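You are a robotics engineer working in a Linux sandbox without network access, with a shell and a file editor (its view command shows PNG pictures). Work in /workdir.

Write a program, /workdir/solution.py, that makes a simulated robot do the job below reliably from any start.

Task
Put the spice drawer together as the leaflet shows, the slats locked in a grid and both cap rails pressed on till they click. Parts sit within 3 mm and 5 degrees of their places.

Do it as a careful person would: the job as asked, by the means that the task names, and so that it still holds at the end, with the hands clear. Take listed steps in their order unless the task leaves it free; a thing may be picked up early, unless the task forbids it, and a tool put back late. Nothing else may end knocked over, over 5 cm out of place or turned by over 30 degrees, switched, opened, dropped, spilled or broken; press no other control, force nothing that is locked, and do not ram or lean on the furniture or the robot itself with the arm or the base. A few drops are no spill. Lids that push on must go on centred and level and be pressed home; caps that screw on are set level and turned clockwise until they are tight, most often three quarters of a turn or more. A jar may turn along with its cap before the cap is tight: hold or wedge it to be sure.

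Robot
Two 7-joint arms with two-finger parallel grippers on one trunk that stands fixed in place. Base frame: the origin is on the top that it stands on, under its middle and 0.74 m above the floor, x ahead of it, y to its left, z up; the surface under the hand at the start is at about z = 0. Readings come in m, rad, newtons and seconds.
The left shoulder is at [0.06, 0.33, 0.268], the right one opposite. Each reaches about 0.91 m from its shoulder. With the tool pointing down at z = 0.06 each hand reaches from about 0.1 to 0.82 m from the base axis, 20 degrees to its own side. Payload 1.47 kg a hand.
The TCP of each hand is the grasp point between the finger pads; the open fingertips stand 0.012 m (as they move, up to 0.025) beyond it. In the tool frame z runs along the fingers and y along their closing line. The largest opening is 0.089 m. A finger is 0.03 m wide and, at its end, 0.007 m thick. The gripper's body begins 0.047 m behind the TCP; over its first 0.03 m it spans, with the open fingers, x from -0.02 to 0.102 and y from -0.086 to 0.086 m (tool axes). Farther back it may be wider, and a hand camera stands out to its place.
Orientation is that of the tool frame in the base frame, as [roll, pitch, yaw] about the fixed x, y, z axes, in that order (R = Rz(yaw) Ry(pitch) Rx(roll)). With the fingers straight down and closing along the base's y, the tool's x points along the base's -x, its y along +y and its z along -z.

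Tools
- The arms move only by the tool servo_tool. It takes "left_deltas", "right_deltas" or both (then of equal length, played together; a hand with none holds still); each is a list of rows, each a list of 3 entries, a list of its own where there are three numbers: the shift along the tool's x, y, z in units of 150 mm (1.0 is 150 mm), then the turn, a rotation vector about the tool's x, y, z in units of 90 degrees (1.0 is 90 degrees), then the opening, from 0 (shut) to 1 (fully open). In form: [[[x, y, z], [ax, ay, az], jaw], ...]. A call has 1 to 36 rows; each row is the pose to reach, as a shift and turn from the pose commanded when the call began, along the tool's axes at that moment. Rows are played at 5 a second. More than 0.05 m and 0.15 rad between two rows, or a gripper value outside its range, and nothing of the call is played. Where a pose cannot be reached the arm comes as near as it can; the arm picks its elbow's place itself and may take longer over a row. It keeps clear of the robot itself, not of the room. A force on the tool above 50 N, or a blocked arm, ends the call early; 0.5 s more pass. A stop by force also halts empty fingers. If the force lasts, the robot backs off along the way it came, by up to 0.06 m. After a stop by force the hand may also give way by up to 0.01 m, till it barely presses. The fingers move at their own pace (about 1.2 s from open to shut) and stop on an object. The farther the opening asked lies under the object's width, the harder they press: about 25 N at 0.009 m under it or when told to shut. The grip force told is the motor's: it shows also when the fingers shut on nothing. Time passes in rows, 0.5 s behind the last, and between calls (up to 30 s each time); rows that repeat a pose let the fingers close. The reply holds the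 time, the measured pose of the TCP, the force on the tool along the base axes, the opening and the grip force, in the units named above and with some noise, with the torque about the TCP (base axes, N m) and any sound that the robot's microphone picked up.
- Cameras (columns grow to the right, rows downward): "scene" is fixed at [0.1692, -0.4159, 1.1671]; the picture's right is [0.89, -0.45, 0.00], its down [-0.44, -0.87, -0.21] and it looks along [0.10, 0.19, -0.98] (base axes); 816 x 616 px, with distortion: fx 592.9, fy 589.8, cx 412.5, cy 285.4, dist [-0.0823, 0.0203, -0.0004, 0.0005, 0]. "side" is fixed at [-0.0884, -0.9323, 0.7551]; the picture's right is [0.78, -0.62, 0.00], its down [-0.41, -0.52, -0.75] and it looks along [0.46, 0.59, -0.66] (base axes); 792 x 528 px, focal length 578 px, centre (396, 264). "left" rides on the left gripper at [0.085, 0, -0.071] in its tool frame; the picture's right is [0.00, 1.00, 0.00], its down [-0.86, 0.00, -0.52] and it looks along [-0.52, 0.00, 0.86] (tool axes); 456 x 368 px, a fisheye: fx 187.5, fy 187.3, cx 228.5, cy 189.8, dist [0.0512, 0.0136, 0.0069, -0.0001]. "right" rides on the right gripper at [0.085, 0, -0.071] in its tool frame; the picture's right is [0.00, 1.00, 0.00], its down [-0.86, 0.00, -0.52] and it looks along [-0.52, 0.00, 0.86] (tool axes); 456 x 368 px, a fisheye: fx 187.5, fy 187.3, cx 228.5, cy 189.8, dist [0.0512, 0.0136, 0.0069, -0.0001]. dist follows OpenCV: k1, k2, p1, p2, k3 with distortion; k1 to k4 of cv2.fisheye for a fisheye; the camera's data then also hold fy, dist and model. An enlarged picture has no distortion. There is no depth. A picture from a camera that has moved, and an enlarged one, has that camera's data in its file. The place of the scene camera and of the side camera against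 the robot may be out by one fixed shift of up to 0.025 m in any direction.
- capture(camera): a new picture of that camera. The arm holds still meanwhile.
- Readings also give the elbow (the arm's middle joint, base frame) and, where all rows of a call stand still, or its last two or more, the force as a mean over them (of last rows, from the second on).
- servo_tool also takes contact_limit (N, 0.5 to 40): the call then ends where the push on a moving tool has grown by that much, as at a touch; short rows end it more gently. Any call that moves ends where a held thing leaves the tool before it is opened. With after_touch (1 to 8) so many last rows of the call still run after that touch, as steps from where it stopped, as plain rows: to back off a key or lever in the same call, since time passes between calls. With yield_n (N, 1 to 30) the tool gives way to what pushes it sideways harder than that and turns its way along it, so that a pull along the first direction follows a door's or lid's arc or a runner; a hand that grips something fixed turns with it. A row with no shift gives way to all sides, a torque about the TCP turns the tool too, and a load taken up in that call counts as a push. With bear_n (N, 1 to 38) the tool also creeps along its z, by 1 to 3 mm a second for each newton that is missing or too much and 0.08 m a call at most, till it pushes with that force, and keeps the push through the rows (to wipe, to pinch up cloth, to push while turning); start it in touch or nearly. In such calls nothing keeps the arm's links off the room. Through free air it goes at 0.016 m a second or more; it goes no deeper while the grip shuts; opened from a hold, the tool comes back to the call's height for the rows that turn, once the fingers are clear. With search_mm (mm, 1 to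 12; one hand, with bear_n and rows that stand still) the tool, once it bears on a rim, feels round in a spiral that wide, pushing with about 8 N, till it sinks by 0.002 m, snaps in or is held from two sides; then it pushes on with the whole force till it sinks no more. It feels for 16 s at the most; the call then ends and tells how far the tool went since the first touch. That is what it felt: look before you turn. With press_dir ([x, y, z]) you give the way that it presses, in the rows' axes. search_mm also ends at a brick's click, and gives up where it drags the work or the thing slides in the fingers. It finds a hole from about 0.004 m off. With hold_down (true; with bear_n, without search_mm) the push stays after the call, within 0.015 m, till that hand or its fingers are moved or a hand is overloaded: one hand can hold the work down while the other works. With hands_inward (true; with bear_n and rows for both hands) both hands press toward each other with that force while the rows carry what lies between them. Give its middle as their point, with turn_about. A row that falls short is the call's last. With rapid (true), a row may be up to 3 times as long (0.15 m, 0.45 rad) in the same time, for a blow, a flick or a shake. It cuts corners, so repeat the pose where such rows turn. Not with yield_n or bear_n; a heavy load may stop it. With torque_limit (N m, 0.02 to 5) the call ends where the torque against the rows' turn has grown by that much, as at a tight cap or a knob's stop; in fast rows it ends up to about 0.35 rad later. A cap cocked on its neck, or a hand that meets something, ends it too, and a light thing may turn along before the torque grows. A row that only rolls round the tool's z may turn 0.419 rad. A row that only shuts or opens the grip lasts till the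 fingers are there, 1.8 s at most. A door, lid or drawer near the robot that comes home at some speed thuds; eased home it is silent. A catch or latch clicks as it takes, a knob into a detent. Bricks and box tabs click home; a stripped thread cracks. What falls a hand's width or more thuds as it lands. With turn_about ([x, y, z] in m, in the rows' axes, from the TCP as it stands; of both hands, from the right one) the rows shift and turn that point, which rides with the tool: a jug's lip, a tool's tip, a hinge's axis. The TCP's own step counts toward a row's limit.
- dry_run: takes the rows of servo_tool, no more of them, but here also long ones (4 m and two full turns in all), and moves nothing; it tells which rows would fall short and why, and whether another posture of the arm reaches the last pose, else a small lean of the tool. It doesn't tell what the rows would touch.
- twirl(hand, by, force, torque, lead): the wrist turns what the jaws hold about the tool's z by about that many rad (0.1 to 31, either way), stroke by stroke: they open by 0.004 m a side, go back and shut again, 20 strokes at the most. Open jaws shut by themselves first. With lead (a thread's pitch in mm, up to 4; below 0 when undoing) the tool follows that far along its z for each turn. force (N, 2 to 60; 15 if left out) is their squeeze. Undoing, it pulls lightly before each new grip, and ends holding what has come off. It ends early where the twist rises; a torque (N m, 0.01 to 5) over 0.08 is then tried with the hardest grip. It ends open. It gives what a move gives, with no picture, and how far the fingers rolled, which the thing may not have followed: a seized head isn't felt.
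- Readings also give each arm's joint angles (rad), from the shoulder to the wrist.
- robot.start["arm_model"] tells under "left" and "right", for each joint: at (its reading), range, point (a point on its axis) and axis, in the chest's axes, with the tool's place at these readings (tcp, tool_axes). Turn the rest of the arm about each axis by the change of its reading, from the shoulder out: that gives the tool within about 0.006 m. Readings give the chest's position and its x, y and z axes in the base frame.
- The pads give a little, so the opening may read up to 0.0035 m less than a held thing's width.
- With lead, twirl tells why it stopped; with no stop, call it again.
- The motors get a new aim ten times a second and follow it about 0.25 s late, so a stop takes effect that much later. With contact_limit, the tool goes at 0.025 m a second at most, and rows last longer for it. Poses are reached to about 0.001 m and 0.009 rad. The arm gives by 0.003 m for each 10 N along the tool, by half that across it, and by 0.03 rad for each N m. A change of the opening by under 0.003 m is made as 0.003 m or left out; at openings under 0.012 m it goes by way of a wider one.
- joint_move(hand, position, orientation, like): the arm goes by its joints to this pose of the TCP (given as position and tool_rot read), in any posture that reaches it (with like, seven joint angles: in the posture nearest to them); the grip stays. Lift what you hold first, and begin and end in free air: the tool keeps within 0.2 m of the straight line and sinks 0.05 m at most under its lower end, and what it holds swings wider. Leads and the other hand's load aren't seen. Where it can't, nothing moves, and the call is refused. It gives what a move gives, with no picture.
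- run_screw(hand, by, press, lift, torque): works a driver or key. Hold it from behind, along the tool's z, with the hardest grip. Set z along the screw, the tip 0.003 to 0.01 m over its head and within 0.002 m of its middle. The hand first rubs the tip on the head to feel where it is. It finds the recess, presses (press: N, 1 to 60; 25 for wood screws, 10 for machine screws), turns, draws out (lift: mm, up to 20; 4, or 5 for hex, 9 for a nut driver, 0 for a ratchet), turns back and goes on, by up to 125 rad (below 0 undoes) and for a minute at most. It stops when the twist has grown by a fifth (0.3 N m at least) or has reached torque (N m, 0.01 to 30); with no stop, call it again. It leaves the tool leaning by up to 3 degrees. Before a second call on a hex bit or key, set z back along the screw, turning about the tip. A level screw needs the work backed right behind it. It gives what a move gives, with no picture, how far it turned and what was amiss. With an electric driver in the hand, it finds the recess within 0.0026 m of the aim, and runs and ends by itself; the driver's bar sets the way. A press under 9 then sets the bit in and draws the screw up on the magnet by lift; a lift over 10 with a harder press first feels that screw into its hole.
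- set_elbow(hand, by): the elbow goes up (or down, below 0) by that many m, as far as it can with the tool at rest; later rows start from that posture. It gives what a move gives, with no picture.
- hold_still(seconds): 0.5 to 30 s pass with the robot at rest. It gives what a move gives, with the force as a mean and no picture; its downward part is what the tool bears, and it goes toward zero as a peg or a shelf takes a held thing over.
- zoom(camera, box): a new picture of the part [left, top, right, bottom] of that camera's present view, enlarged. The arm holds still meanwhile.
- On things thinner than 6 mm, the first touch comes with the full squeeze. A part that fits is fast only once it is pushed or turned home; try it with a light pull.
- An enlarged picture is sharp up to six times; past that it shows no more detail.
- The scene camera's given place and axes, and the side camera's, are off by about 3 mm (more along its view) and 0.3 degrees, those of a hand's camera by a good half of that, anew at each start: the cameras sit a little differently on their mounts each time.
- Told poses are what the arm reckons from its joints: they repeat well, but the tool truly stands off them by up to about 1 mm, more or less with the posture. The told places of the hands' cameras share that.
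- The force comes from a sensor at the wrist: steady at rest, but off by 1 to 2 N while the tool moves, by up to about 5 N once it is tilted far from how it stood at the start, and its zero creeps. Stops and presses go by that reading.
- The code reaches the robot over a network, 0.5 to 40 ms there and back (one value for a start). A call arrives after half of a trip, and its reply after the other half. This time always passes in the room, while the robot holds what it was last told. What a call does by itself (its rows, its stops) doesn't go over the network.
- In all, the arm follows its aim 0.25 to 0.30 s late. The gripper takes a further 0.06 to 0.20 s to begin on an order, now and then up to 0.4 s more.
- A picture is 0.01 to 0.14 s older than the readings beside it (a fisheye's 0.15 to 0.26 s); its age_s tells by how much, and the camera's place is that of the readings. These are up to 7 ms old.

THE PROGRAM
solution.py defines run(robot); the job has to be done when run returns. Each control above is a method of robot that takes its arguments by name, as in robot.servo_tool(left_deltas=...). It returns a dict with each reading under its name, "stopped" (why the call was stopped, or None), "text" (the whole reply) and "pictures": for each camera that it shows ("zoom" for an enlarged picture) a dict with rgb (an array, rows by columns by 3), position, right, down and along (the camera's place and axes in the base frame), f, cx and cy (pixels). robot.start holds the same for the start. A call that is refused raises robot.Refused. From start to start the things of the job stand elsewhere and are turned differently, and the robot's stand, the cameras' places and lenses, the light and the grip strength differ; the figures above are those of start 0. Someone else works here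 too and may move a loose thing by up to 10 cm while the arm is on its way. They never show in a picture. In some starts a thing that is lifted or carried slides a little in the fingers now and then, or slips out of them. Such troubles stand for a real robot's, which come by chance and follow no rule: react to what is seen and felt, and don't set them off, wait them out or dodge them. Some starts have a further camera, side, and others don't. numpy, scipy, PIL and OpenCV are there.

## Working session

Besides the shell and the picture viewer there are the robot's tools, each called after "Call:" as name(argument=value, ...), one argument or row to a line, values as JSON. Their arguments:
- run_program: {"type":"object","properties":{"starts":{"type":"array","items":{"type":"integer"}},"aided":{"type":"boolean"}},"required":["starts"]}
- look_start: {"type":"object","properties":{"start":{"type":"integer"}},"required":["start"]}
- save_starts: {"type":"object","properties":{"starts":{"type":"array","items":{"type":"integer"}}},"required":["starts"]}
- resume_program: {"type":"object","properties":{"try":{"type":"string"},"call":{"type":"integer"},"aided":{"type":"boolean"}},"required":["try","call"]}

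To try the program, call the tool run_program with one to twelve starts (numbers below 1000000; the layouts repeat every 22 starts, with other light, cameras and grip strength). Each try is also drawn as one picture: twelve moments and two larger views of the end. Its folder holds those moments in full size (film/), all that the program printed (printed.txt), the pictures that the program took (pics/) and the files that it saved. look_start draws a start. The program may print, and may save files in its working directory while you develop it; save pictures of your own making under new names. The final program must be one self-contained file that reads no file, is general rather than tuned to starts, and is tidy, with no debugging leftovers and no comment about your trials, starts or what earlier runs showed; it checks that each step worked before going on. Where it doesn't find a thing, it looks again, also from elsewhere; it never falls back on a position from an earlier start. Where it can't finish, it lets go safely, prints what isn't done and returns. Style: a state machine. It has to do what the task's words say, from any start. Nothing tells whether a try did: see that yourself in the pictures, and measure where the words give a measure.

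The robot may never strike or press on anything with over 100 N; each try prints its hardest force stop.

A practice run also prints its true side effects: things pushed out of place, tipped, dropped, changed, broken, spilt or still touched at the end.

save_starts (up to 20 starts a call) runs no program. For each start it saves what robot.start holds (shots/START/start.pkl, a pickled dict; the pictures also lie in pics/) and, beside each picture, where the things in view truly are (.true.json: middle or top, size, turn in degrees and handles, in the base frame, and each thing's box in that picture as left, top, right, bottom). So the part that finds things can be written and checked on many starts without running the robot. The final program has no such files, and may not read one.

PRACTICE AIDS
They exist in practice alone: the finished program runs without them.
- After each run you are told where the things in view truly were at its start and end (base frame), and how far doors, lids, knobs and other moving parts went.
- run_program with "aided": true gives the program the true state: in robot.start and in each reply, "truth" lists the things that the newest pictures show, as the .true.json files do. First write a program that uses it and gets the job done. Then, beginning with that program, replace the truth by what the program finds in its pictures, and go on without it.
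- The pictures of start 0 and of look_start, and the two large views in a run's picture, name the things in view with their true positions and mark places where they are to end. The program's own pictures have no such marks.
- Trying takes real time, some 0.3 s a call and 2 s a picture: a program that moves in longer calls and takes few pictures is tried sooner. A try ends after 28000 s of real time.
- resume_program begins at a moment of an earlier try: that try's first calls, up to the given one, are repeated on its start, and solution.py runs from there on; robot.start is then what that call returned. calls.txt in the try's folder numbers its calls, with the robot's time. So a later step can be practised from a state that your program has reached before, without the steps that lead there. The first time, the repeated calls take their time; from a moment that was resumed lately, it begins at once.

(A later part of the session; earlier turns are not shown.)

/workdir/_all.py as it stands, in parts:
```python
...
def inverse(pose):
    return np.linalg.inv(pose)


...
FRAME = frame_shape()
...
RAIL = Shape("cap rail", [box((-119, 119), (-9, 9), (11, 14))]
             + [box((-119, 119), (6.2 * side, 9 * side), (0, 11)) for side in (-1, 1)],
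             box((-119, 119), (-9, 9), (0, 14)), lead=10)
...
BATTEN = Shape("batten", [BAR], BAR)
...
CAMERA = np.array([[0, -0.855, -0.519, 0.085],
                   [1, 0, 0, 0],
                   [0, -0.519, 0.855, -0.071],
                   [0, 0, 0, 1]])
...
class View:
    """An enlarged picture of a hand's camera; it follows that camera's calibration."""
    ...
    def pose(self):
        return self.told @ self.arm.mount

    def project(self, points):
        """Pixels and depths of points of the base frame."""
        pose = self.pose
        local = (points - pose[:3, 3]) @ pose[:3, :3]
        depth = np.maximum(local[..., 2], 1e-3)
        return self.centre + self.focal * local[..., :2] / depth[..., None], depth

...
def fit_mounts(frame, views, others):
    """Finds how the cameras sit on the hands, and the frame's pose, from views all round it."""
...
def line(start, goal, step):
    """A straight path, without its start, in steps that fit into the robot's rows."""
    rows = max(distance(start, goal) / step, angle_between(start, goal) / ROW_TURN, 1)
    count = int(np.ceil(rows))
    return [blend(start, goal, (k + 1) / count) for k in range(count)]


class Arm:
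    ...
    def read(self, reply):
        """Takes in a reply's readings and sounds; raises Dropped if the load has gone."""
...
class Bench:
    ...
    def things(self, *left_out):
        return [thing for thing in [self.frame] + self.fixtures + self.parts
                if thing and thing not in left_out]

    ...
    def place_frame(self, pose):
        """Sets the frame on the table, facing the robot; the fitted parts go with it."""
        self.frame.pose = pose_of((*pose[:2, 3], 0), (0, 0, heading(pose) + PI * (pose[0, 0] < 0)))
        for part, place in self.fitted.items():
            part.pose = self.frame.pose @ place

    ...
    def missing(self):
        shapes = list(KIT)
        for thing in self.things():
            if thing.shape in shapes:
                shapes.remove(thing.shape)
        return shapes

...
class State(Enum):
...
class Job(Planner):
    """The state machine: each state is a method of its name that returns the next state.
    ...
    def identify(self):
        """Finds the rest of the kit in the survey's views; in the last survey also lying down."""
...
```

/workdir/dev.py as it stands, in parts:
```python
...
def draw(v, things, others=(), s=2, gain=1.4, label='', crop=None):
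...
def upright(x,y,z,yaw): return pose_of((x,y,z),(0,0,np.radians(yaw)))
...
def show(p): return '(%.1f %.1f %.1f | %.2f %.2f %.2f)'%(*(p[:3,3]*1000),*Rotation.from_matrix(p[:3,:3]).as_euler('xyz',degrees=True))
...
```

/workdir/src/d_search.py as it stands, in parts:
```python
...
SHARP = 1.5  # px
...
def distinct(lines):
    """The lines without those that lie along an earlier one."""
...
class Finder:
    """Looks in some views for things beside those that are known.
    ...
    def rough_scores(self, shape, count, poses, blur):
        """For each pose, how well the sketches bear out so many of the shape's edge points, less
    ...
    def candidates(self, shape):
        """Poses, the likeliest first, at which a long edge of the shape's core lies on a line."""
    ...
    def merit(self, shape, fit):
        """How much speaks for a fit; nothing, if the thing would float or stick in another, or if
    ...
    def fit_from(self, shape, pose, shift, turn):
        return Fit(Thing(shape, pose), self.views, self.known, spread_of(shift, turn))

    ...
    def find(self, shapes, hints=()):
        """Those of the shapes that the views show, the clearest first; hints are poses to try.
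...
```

View /workdir/runs/059_start86/film.png

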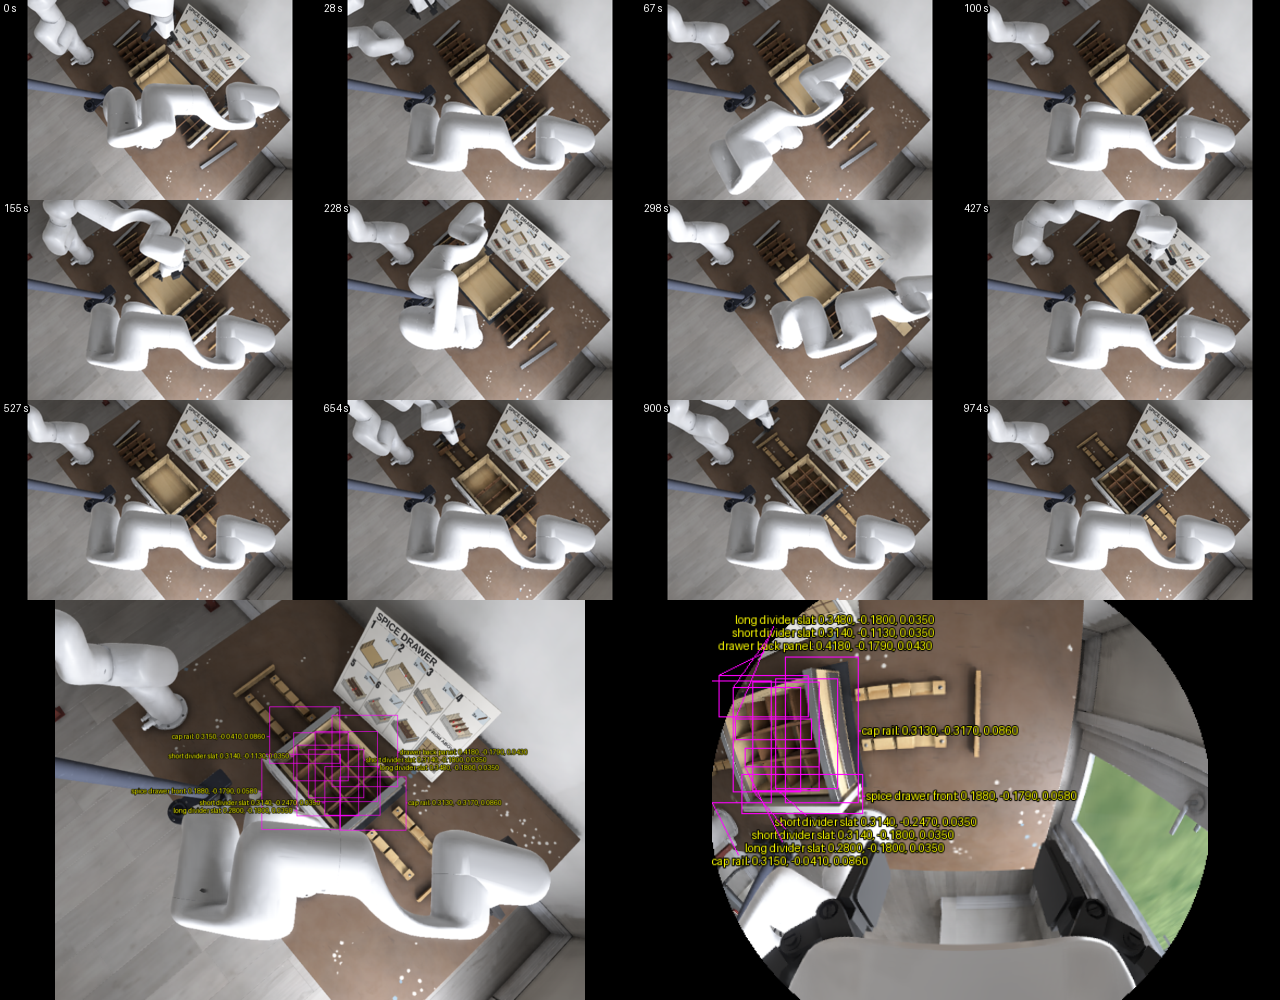

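View /workdir/v/s59_0.png

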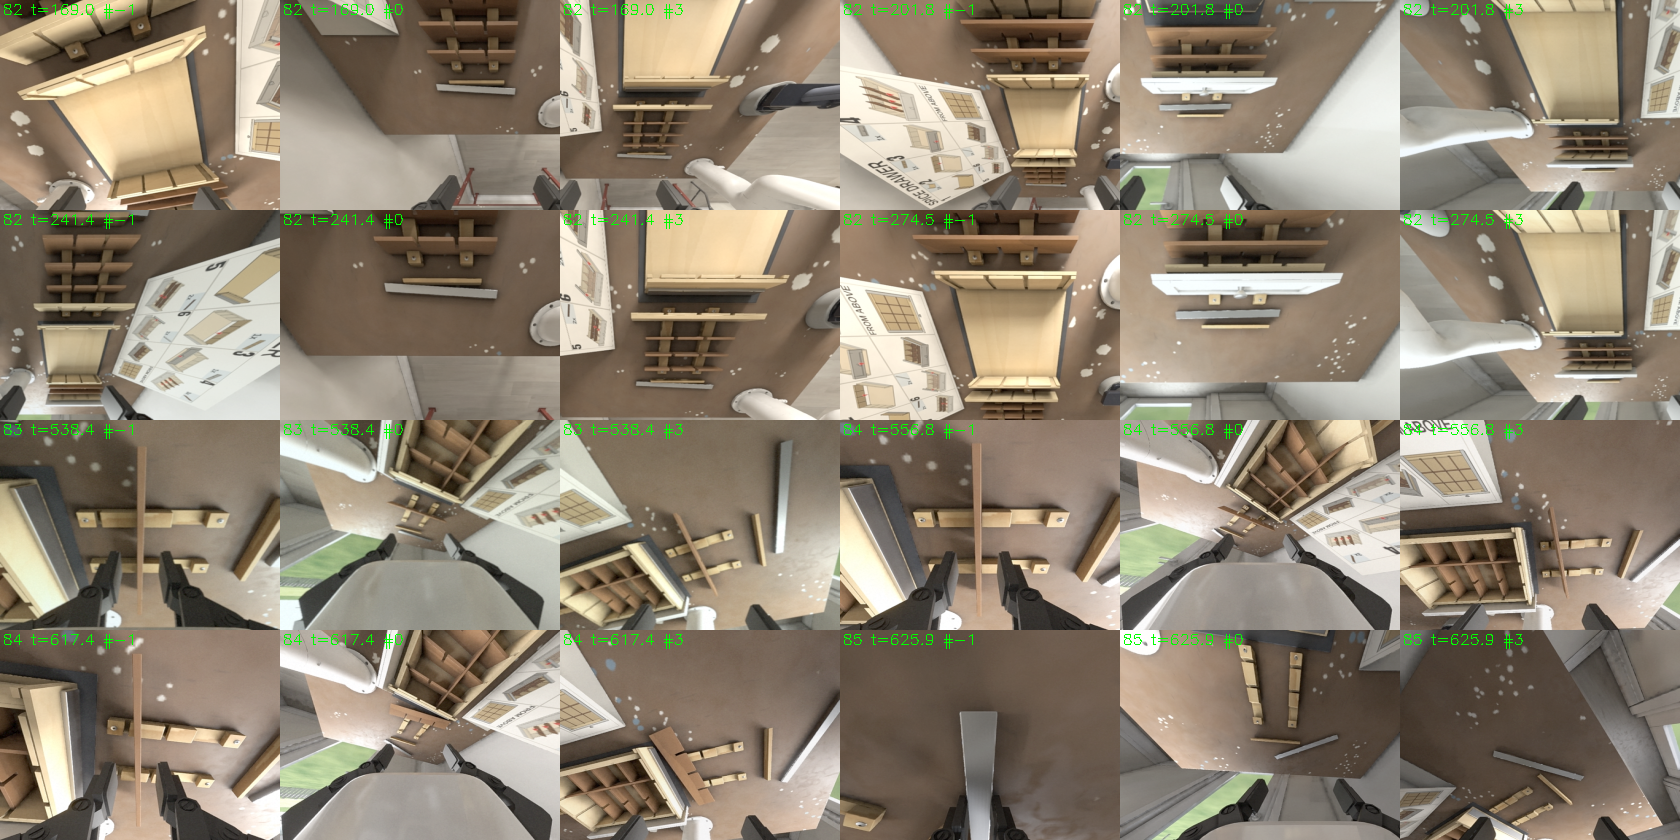

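View /workdir/v/s59_1.png

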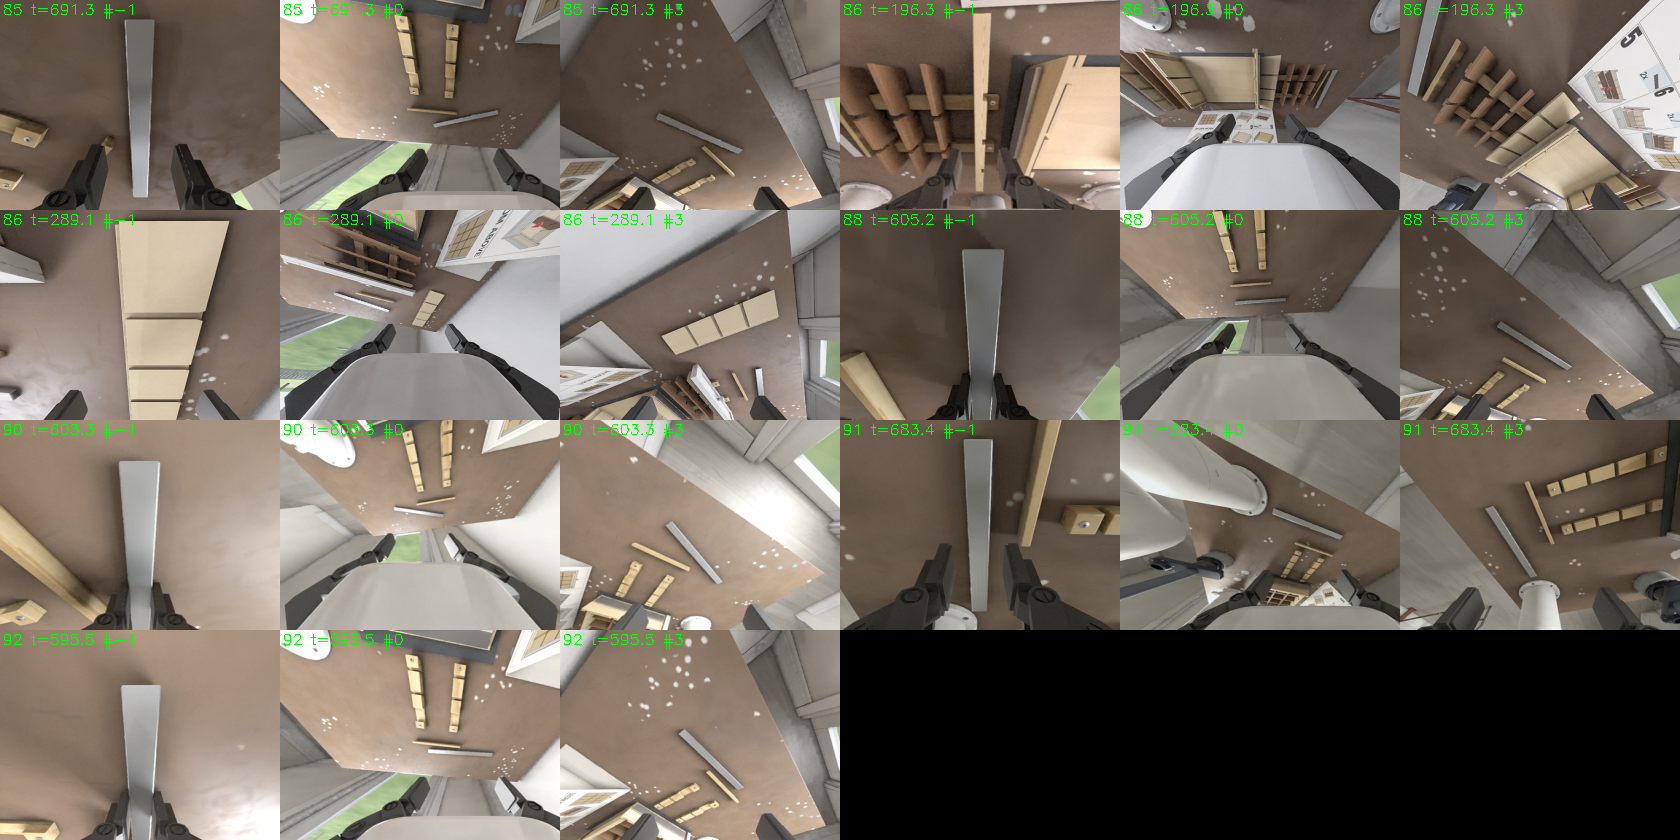

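```bash
cd /workdir && cat t43.py | head -30; cat t48.py | head -30
```

```text
from dev import *
from PIL import Image
class A:
    name='left'; mount=np.eye(4); width=0.042
def pic(run,n,width=0.042):
    j=json.load(open(f'runs/{run}/pics/{n}_zoom.json')); j['rgb']=np.array(Image.open(f'runs/{run}/pics/{n}_zoom.png').convert('RGB'))
    a=A(); a.width=width
    told=np.eye(4); told[:3]=np.transpose([j[k] for k in ("right","down","along","position")])
    a.pose=told@inverse(CAMERA)
    return View(j,a)
if __name__=='__main__':
    v=pic('053_start55',409)
    print(show(v.gripper[0]))
    rail=Thing(RAIL,upright(0.386,0.306,0,57+90))
    f=Fit(rail,[v],[],spread_of((2.5,2.5,0.7),(0.003,0.003,0.015)))
    print(show(f.pose),f.support,f.end_support,f.seen)
    R=Run('runs/046_start50')
    ims=[draw(v,[Thing(RAIL,f.pose)],s=1.5 and 2)]
    for k in R.tags('locate'):
        T=R.things(k); V=R.view(k)
        r=[t for t in T if t.shape is RAIL and distance(t.pose,V.gripper[0])<0.11]
        if r and len(ims)<3: ims.append(draw(V,r[:1],label=str(k)))
    put(ims,3)
import dev
from dev import *
_f=Fit.__init__
def f2(self,thing,*a,**k):
    _f(self,thing,*a,**k)
    if thing.shape in (RAIL,BATTEN): print('   ',thing.shape.name,show(thing.pose),show(self.pose),'%.2f %.2f'%(self.support,self.end_support))
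Fit.__init__=f2
exec(open('t47.py').read().replace('from dev import *',''))
```

```bash
cd /workdir && cat > t50.py <<'E'
"""offline survey of a plain run: t50.py RUN NSURVEYS [v]"""
from dev import *
from PIL import Image
run,ns=sys.argv[1],int(sys.argv[2])
class A:
    def __init__(s,n): s.name=n; s.mount=np.eye(4); s.width=0.089
arms={n:A(n) for n in ('left','right')}
files=sorted(glob.glob(f'runs/{run}/pics/*_zoom.json'))
def load(f,name):
    j=json.load(open(f)); j['rgb']=np.array(Image.open(f[:-4]+'png').convert('RGB'))
    told=np.eye(4); told[:3]=np.transpose([j[k] for k in ("right","down","along","position")])
    arms[name].pose=told@inverse(CAMERA); return View(j,arms[name])
def survey(first): return [load(files[first+k],'left' if k<7 else 'right') for k in range(14)]
j=Job.__new__(Job); j.fixtures,j.parts,j.fitted=[],[],{}
j.views=survey(0); j.frame=Finder(j.views[7:],[]).find([FRAME])[0]
fit_mounts(j.frame,[load(files[14+k],'right' if k<4 else 'left') for k in range(8)],[]); j.place_frame(j.frame.pose)
if len(sys.argv)>3:
    _m=Finder.merit
    def m2(self,shape,fit):
        r=_m(self,shape,fit)
        if shape is RAIL and fit.support>0.4: print('    ',show(fit.pose),'%.2f %.2f seen %d merit %.1f'%(fit.support,fit.end_support,fit.seen,r))
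        return r
    Finder.merit=m2
for n in range(ns):
    if n: j.views=survey(8+14*n)
    j.visits=Counter({State.SURVEY:n+1}); r=j.identify()
    print(run,n,r.name,'missing',[s.name for s in j.missing()],[show(p.pose) for p in j.parts+j.fixtures if p.shape in (RAIL,BATTEN)],flush=True)
    if r is State.CHOOSE: break
E
export OMP_NUM_THREADS=1; python t50.py 059_start82 3 v > /tmp/a.txt 2>&1 & python t50.py 055_start60 2 v > /tmp/b.txt 2>&1; wait; cut -c1-250 /tmp/a.txt | uniq | head -50; echo; cut -c1-250 /tmp/b.txt | uniq | head -30
```

```text
     (334.3 249.9 -0.5 | -0.26 -0.17 176.70) 0.68 0.73 seen 1348 merit 291.9
059_start82 0 SURVEY missing ['cap rail'] ['(334.2 249.9 0.4 | -0.00 -0.18 176.70)', '(329.9 -590.1 0.7 | -0.00 0.02 0.06)', '(329.3 230.3 0.1 | 0.00 -0.04 -0.05)']
059_start82 1 SURVEY missing ['cap rail'] ['(334.2 249.9 0.4 | -0.00 -0.18 176.70)', '(329.9 -590.1 0.7 | -0.00 0.02 0.06)', '(329.3 230.3 0.1 | 0.00 -0.04 -0.05)']
     (507.0 -169.2 12.7 | -117.28 0.51 89.65) 0.58 0.19 seen 2602 merit 0.0
     (502.6 -168.8 1.8 | -27.36 0.46 89.67) 0.48 0.18 seen 1643 merit 0.0
     (494.0 -168.2 7.4 | 62.60 0.42 89.69) 0.44 0.24 seen 1912 merit 0.0
     (507.0 -189.6 12.7 | -117.36 0.58 89.63) 0.58 0.18 seen 2565 merit 0.0
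     (502.5 -191.2 1.8 | -27.39 0.54 89.64) 0.48 0.15 seen 1604 merit 0.0
     (493.9 -190.5 7.5 | 62.53 0.45 89.70) 0.44 0.19 seen 1870 merit 0.0
     (507.1 -127.5 12.7 | -117.20 0.15 89.81) 0.59 0.12 seen 2632 merit 0.0
     (502.7 -127.4 1.7 | -27.26 0.19 89.81) 0.49 0.18 seen 1657 merit 0.0
     (494.1 -126.3 7.3 | 62.66 0.14 89.82) 0.46 0.23 seen 1927 merit 0.0
     (507.2 -126.7 12.6 | -117.20 -0.10 89.93) 0.59 0.14 seen 2624 merit 0.0
     (502.7 -125.9 1.7 | -27.21 -0.01 89.89) 0.49 0.19 seen 1651 merit 0.0
     (494.1 -126.1 7.3 | 62.67 -0.04 89.90) 0.45 0.23 seen 1925 merit 0.0
     (507.0 -169.2 12.7 | -117.28 0.51 89.65) 0.58 0.19 seen 2602 merit 0.0
     (502.6 -168.8 1.8 | -27.36 0.46 89.67) 0.48 0.18 seen 1643 merit 0.0
     (494.0 -168.2 7.4 | 62.60 0.42 89.69) 0.44 0.24 seen 1912 merit 0.0
     (507.0 -189.6 12.7 | -117.36 0.58 89.63) 0.58 0.18 seen 2565 merit 0.0
     (502.5 -191.2 1.8 | -27.39 0.54 89.64) 0.48 0.15 seen 1604 merit 0.0
     (493.9 -190.5 7.5 | 62.53 0.45 89.70) 0.44 0.19 seen 1870 merit 0.0
     (507.1 -127.5 12.7 | -117.20 0.15 89.81) 0.59 0.12 seen 2632 merit 0.0
     (502.7 -127.4 1.7 | -27.26 0.19 89.81) 0.49 0.18 seen 1657 merit 0.0
     (494.1 -126.3 7.3 | 62.66 0.14 89.82) 0.46 0.23 seen 1927 merit 0.0
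     (507.2 -126.7 12.6 | -117.20 -0.10 89.93) 0.59 0.14 seen 2624 merit 0.0
     (502.7 -125.9 1.7 | -27.21 -0.01 89.89) 0.49 0.19 seen 1651 merit 0.0
     (494.1 -126.1 7.3 | 62.67 -0.04 89.90) 0.45 0.23 seen 1925 merit 0.0
     (507.2 -115.9 12.6 | -117.17 0.18 89.81) 0.60 0.16 seen 2607 merit 0.0
     (502.7 -117.9 1.6 | -27.23 0.17 89.81) 0.49 0.19 seen 1643 merit 0.0
     (494.1 -115.7 7.3 | 62.72 0.13 89.82) 0.47 0.25 seen 1897 merit 0.0
     (505.3 -115.0 16.3 | 63.05 -1.21 90.49) 0.59 0.18 seen 1781 merit 0.0
     (516.1 -116.7 14.7 | -26.99 -1.10 90.44) 0.45 0.23 seen 1312 merit 0.0
     (310.2 -553.8 23.4 | 161.90 -0.36 1.28) 0.43 0.46 seen 1307 merit 0.0
     (311.4 -564.5 18.5 | -109.69 -0.35 1.19) 0.56 0.59 seen 1001 merit 71.9
     (310.3 -560.2 3.6 | -17.37 -0.13 1.14) 0.68 0.65 seen 639 merit 131.6
     (311.1 -547.0 15.6 | 73.69 -0.21 1.29) 0.53 0.54 seen 761 merit 0.0
     (311.4 -564.5 18.5 | -109.69 -0.35 1.19) 0.56 0.59 seen 1001 merit 71.9
     (310.3 -560.2 3.6 | -17.37 -0.13 1.14) 0.68 0.65 seen 639 merit 131.6
059_start82 2 CHOOSE missing [] ['(334.2 249.9 0.4 | -0.00 -0.18 176.70)', '(310.3 -560.2 3.6 | -17.37 -0.13 1.14)', '(329.9 -590.1 0.7 | -0.00 0.02 0.06)', '(329.3 230.3 0.1 | 0.00 -0.04 -0.05)']

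     (333.5 248.5 -1.0 | -0.22 0.12 -3.11) 0.70 0.71 seen 1354 merit 322.3
     (301.1 -586.6 5.1 | 0.01 0.20 -179.96) 0.51 0.15 seen 845 merit 0.0
     (301.1 -586.6 5.2 | 0.01 0.19 -179.95) 0.51 0.15 seen 845 merit 0.0
     (301.1 -586.6 5.2 | 0.03 0.21 -179.95) 0.51 0.15 seen 845 merit 0.0
055_start60 0 SURVEY missing ['cap rail'] ['(333.5 248.6 0.3 | -0.00 0.13 -3.11)', '(331.5 -591.2 0.4 | -0.00 -0.27 0.17)', '(329.0 228.9 0.4 | 0.01 0.21 -179.82)']
     (311.2 -558.6 -0.3 | -0.35 -0.13 1.32) 0.79 0.78 seen 637 merit 241.6
055_start60 1 CHOOSE missing [] ['(333.5 248.6 0.3 | -0.00 0.13 -3.11)', '(311.2 -558.6 0.3 | -0.00 -0.17 1.32)', '(331.5 -591.2 0.4 | -0.00 -0.27 0.17)', '(329.0 228.9 0.4 | 0.01 0.21 -179.82)']
```

```bash
cd /workdir && cat > t51.py <<'E'
import sys
sys.argv=['',sys.argv[1],'1']
exec(open('t50.py').read())
F=Finder(j.views,j.things())
true=upright(0.3105,-0.558,0,1.2)
print('true rough',F.rough_scores(RAIL,200,true[None],SHARP),F.rough_scores(RAIL,40,true[None],SHARP))
f=F.fit_from(RAIL,true,2.5,(0.015,0.01,0.01)); print(show(f.pose),f.support,f.end_support,F.merit(RAIL,f),F.rough_scores(RAIL,200,f.pose[None],SHARP))
lines=[e for e,n,k in F.lines if F.sketches[n].free[k]]
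print(len(lines))
for i,e in enumerate(distinct(lines[:600])):
    if abs(e[:,1].mean()+0.558)<0.03: print(i,(e*1e3).round().ravel())
c=F.candidates(RAIL)
for p,s in zip(c,F.rough_scores(RAIL,200,c,SHARP)): print(show(p),round(float(s)))
ims=[]
for s in F.sketches[7:11]:
    v=s.view; im=draw(v,[],s=1)
    for sg,fr in zip(v.segments,s.free): cv2.line(im,tuple(np.round(sg[0]).astype(int)),tuple(np.round(sg[1]).astype(int)),(0,255,0) if fr else (0,0,255),1)
    c=v.project(np.array([0.31,-0.558,0.01]))[0].astype(int); im=np.pad(im,((150,150),(150,150),(0,0)))
    ims.append(cv2.resize(im[c[1]+150-50:c[1]+150+50,c[0]+150-130:c[0]+150+130],None,fx=2.5,fy=2.5))
cv2.imwrite('v/t51.png',np.vstack([np.hstack(ims[:2]),np.hstack(ims[2:])]))
E
OMP_NUM_THREADS=1 python t51.py 059_start82 | cut -c1-160
```

```text
059_start82 0 SURVEY missing ['cap rail'] ['(334.2 249.9 0.4 | -0.00 -0.18 176.70)', '(329.9 -590.1 0.7 | -0.00 0.02 0.06)', '(329.3 230.3 0.1 | 0.00 -0.04 -0.0
true rough [112.9896] [20.0372]
(310.2 -557.4 1.2 | 0.02 -0.16 1.22) 0.7828762866624572 0.6915757650602066 213.55732215839234 [111.6553]
745
49 [ 262. -570.    9.  372. -567.    9.]
54 [ 191. -571.   12.  425. -567.   12.]
60 [ 403. -528.   69.  199. -529.   69.]
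85 [ 416. -550.   51.  200. -554.   51.]
93 [ 363. -531.   66.  414. -531.   66.]
99 [ 434. -544.    6.  191. -549.    6.]
100 [ 435. -529.   69.  390. -528.   69.]
103 [ 428. -542.   42.  212. -546.   42.]
106 [ 206. -544.   39.  285. -544.   39.]
110 [ 209. -547.   60.  284. -547.   60.]
111 [ 183. -573.    0.  424. -569.    0.]
112 [ 190. -569.   12.  262. -568.   12.]
132 [ 423. -546.   18.  188. -548.   18.]
135 [ 295. -547.   57.  328. -546.   57.]
138 [ 370. -566.   15.  431. -564.   15.]
157 [ 262. -570.   21.  369. -568.   21.]
192 [ 302. -565.   39.  267. -565.   39.]
199 [ 303. -564.   27.  267. -564.   27.]
215 [ 364. -567.   39.  421. -566.   39.]
227 [ 360. -532.   54.  412. -532.   54.]
236 [ 231. -576.    0.  189. -575.    0.]
246 [ 255. -563.   21.  204. -565.   21.]
262 [ 334. -543.   36.  361. -544.   36.]
268 [ 256. -565.   42.  208. -567.   42.]
281 [ 192. -570.   24.  263. -569.   24.]
326 [ 254. -529.   72.  227. -529.   72.]
382 [ 396. -536.    0.  434. -535.    0.]
(264.5 -787.1 0.0 | 0.00 0.00 2.04) 188
(260.6 -787.2 0.0 | 0.00 0.00 2.04) 187
(252.7 -787.5 0.0 | 0.00 0.00 2.04) 187
(368.5 420.5 -2.0 | 0.00 0.00 0.99) 172
(372.4 420.6 -2.0 | 0.00 0.00 0.99) 172
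(364.5 420.4 -2.0 | 0.00 0.00 0.99) 170
(240.1 -787.7 4.0 | 0.00 0.00 179.02) 161
(236.2 -787.6 4.0 | 0.00 0.00 179.02) 160
(244.0 -787.8 4.0 | 0.00 0.00 179.02) 159
(285.3 423.9 -2.0 | 0.00 0.00 -0.75) 159
(289.2 423.8 -2.0 | 0.00 0.00 -0.75) 159
(281.3 423.9 -2.0 | 0.00 0.00 -0.75) 158
```

```bash
cd /workdir && cmp solution.py runs/059_start92/solution.py && cmp solution.py runs/055_start59/solution.py && echo "identical to the tested program"; cat runs/05{5,6,9}_start*/printed.txt | sort | uniq -c; grep -c "print(" solution.py; grep -niE "open\(|pickle|truth|debug|todo" solution.py
```

```text
identical to the tested program
     34 The drawer is assembled.
1
```

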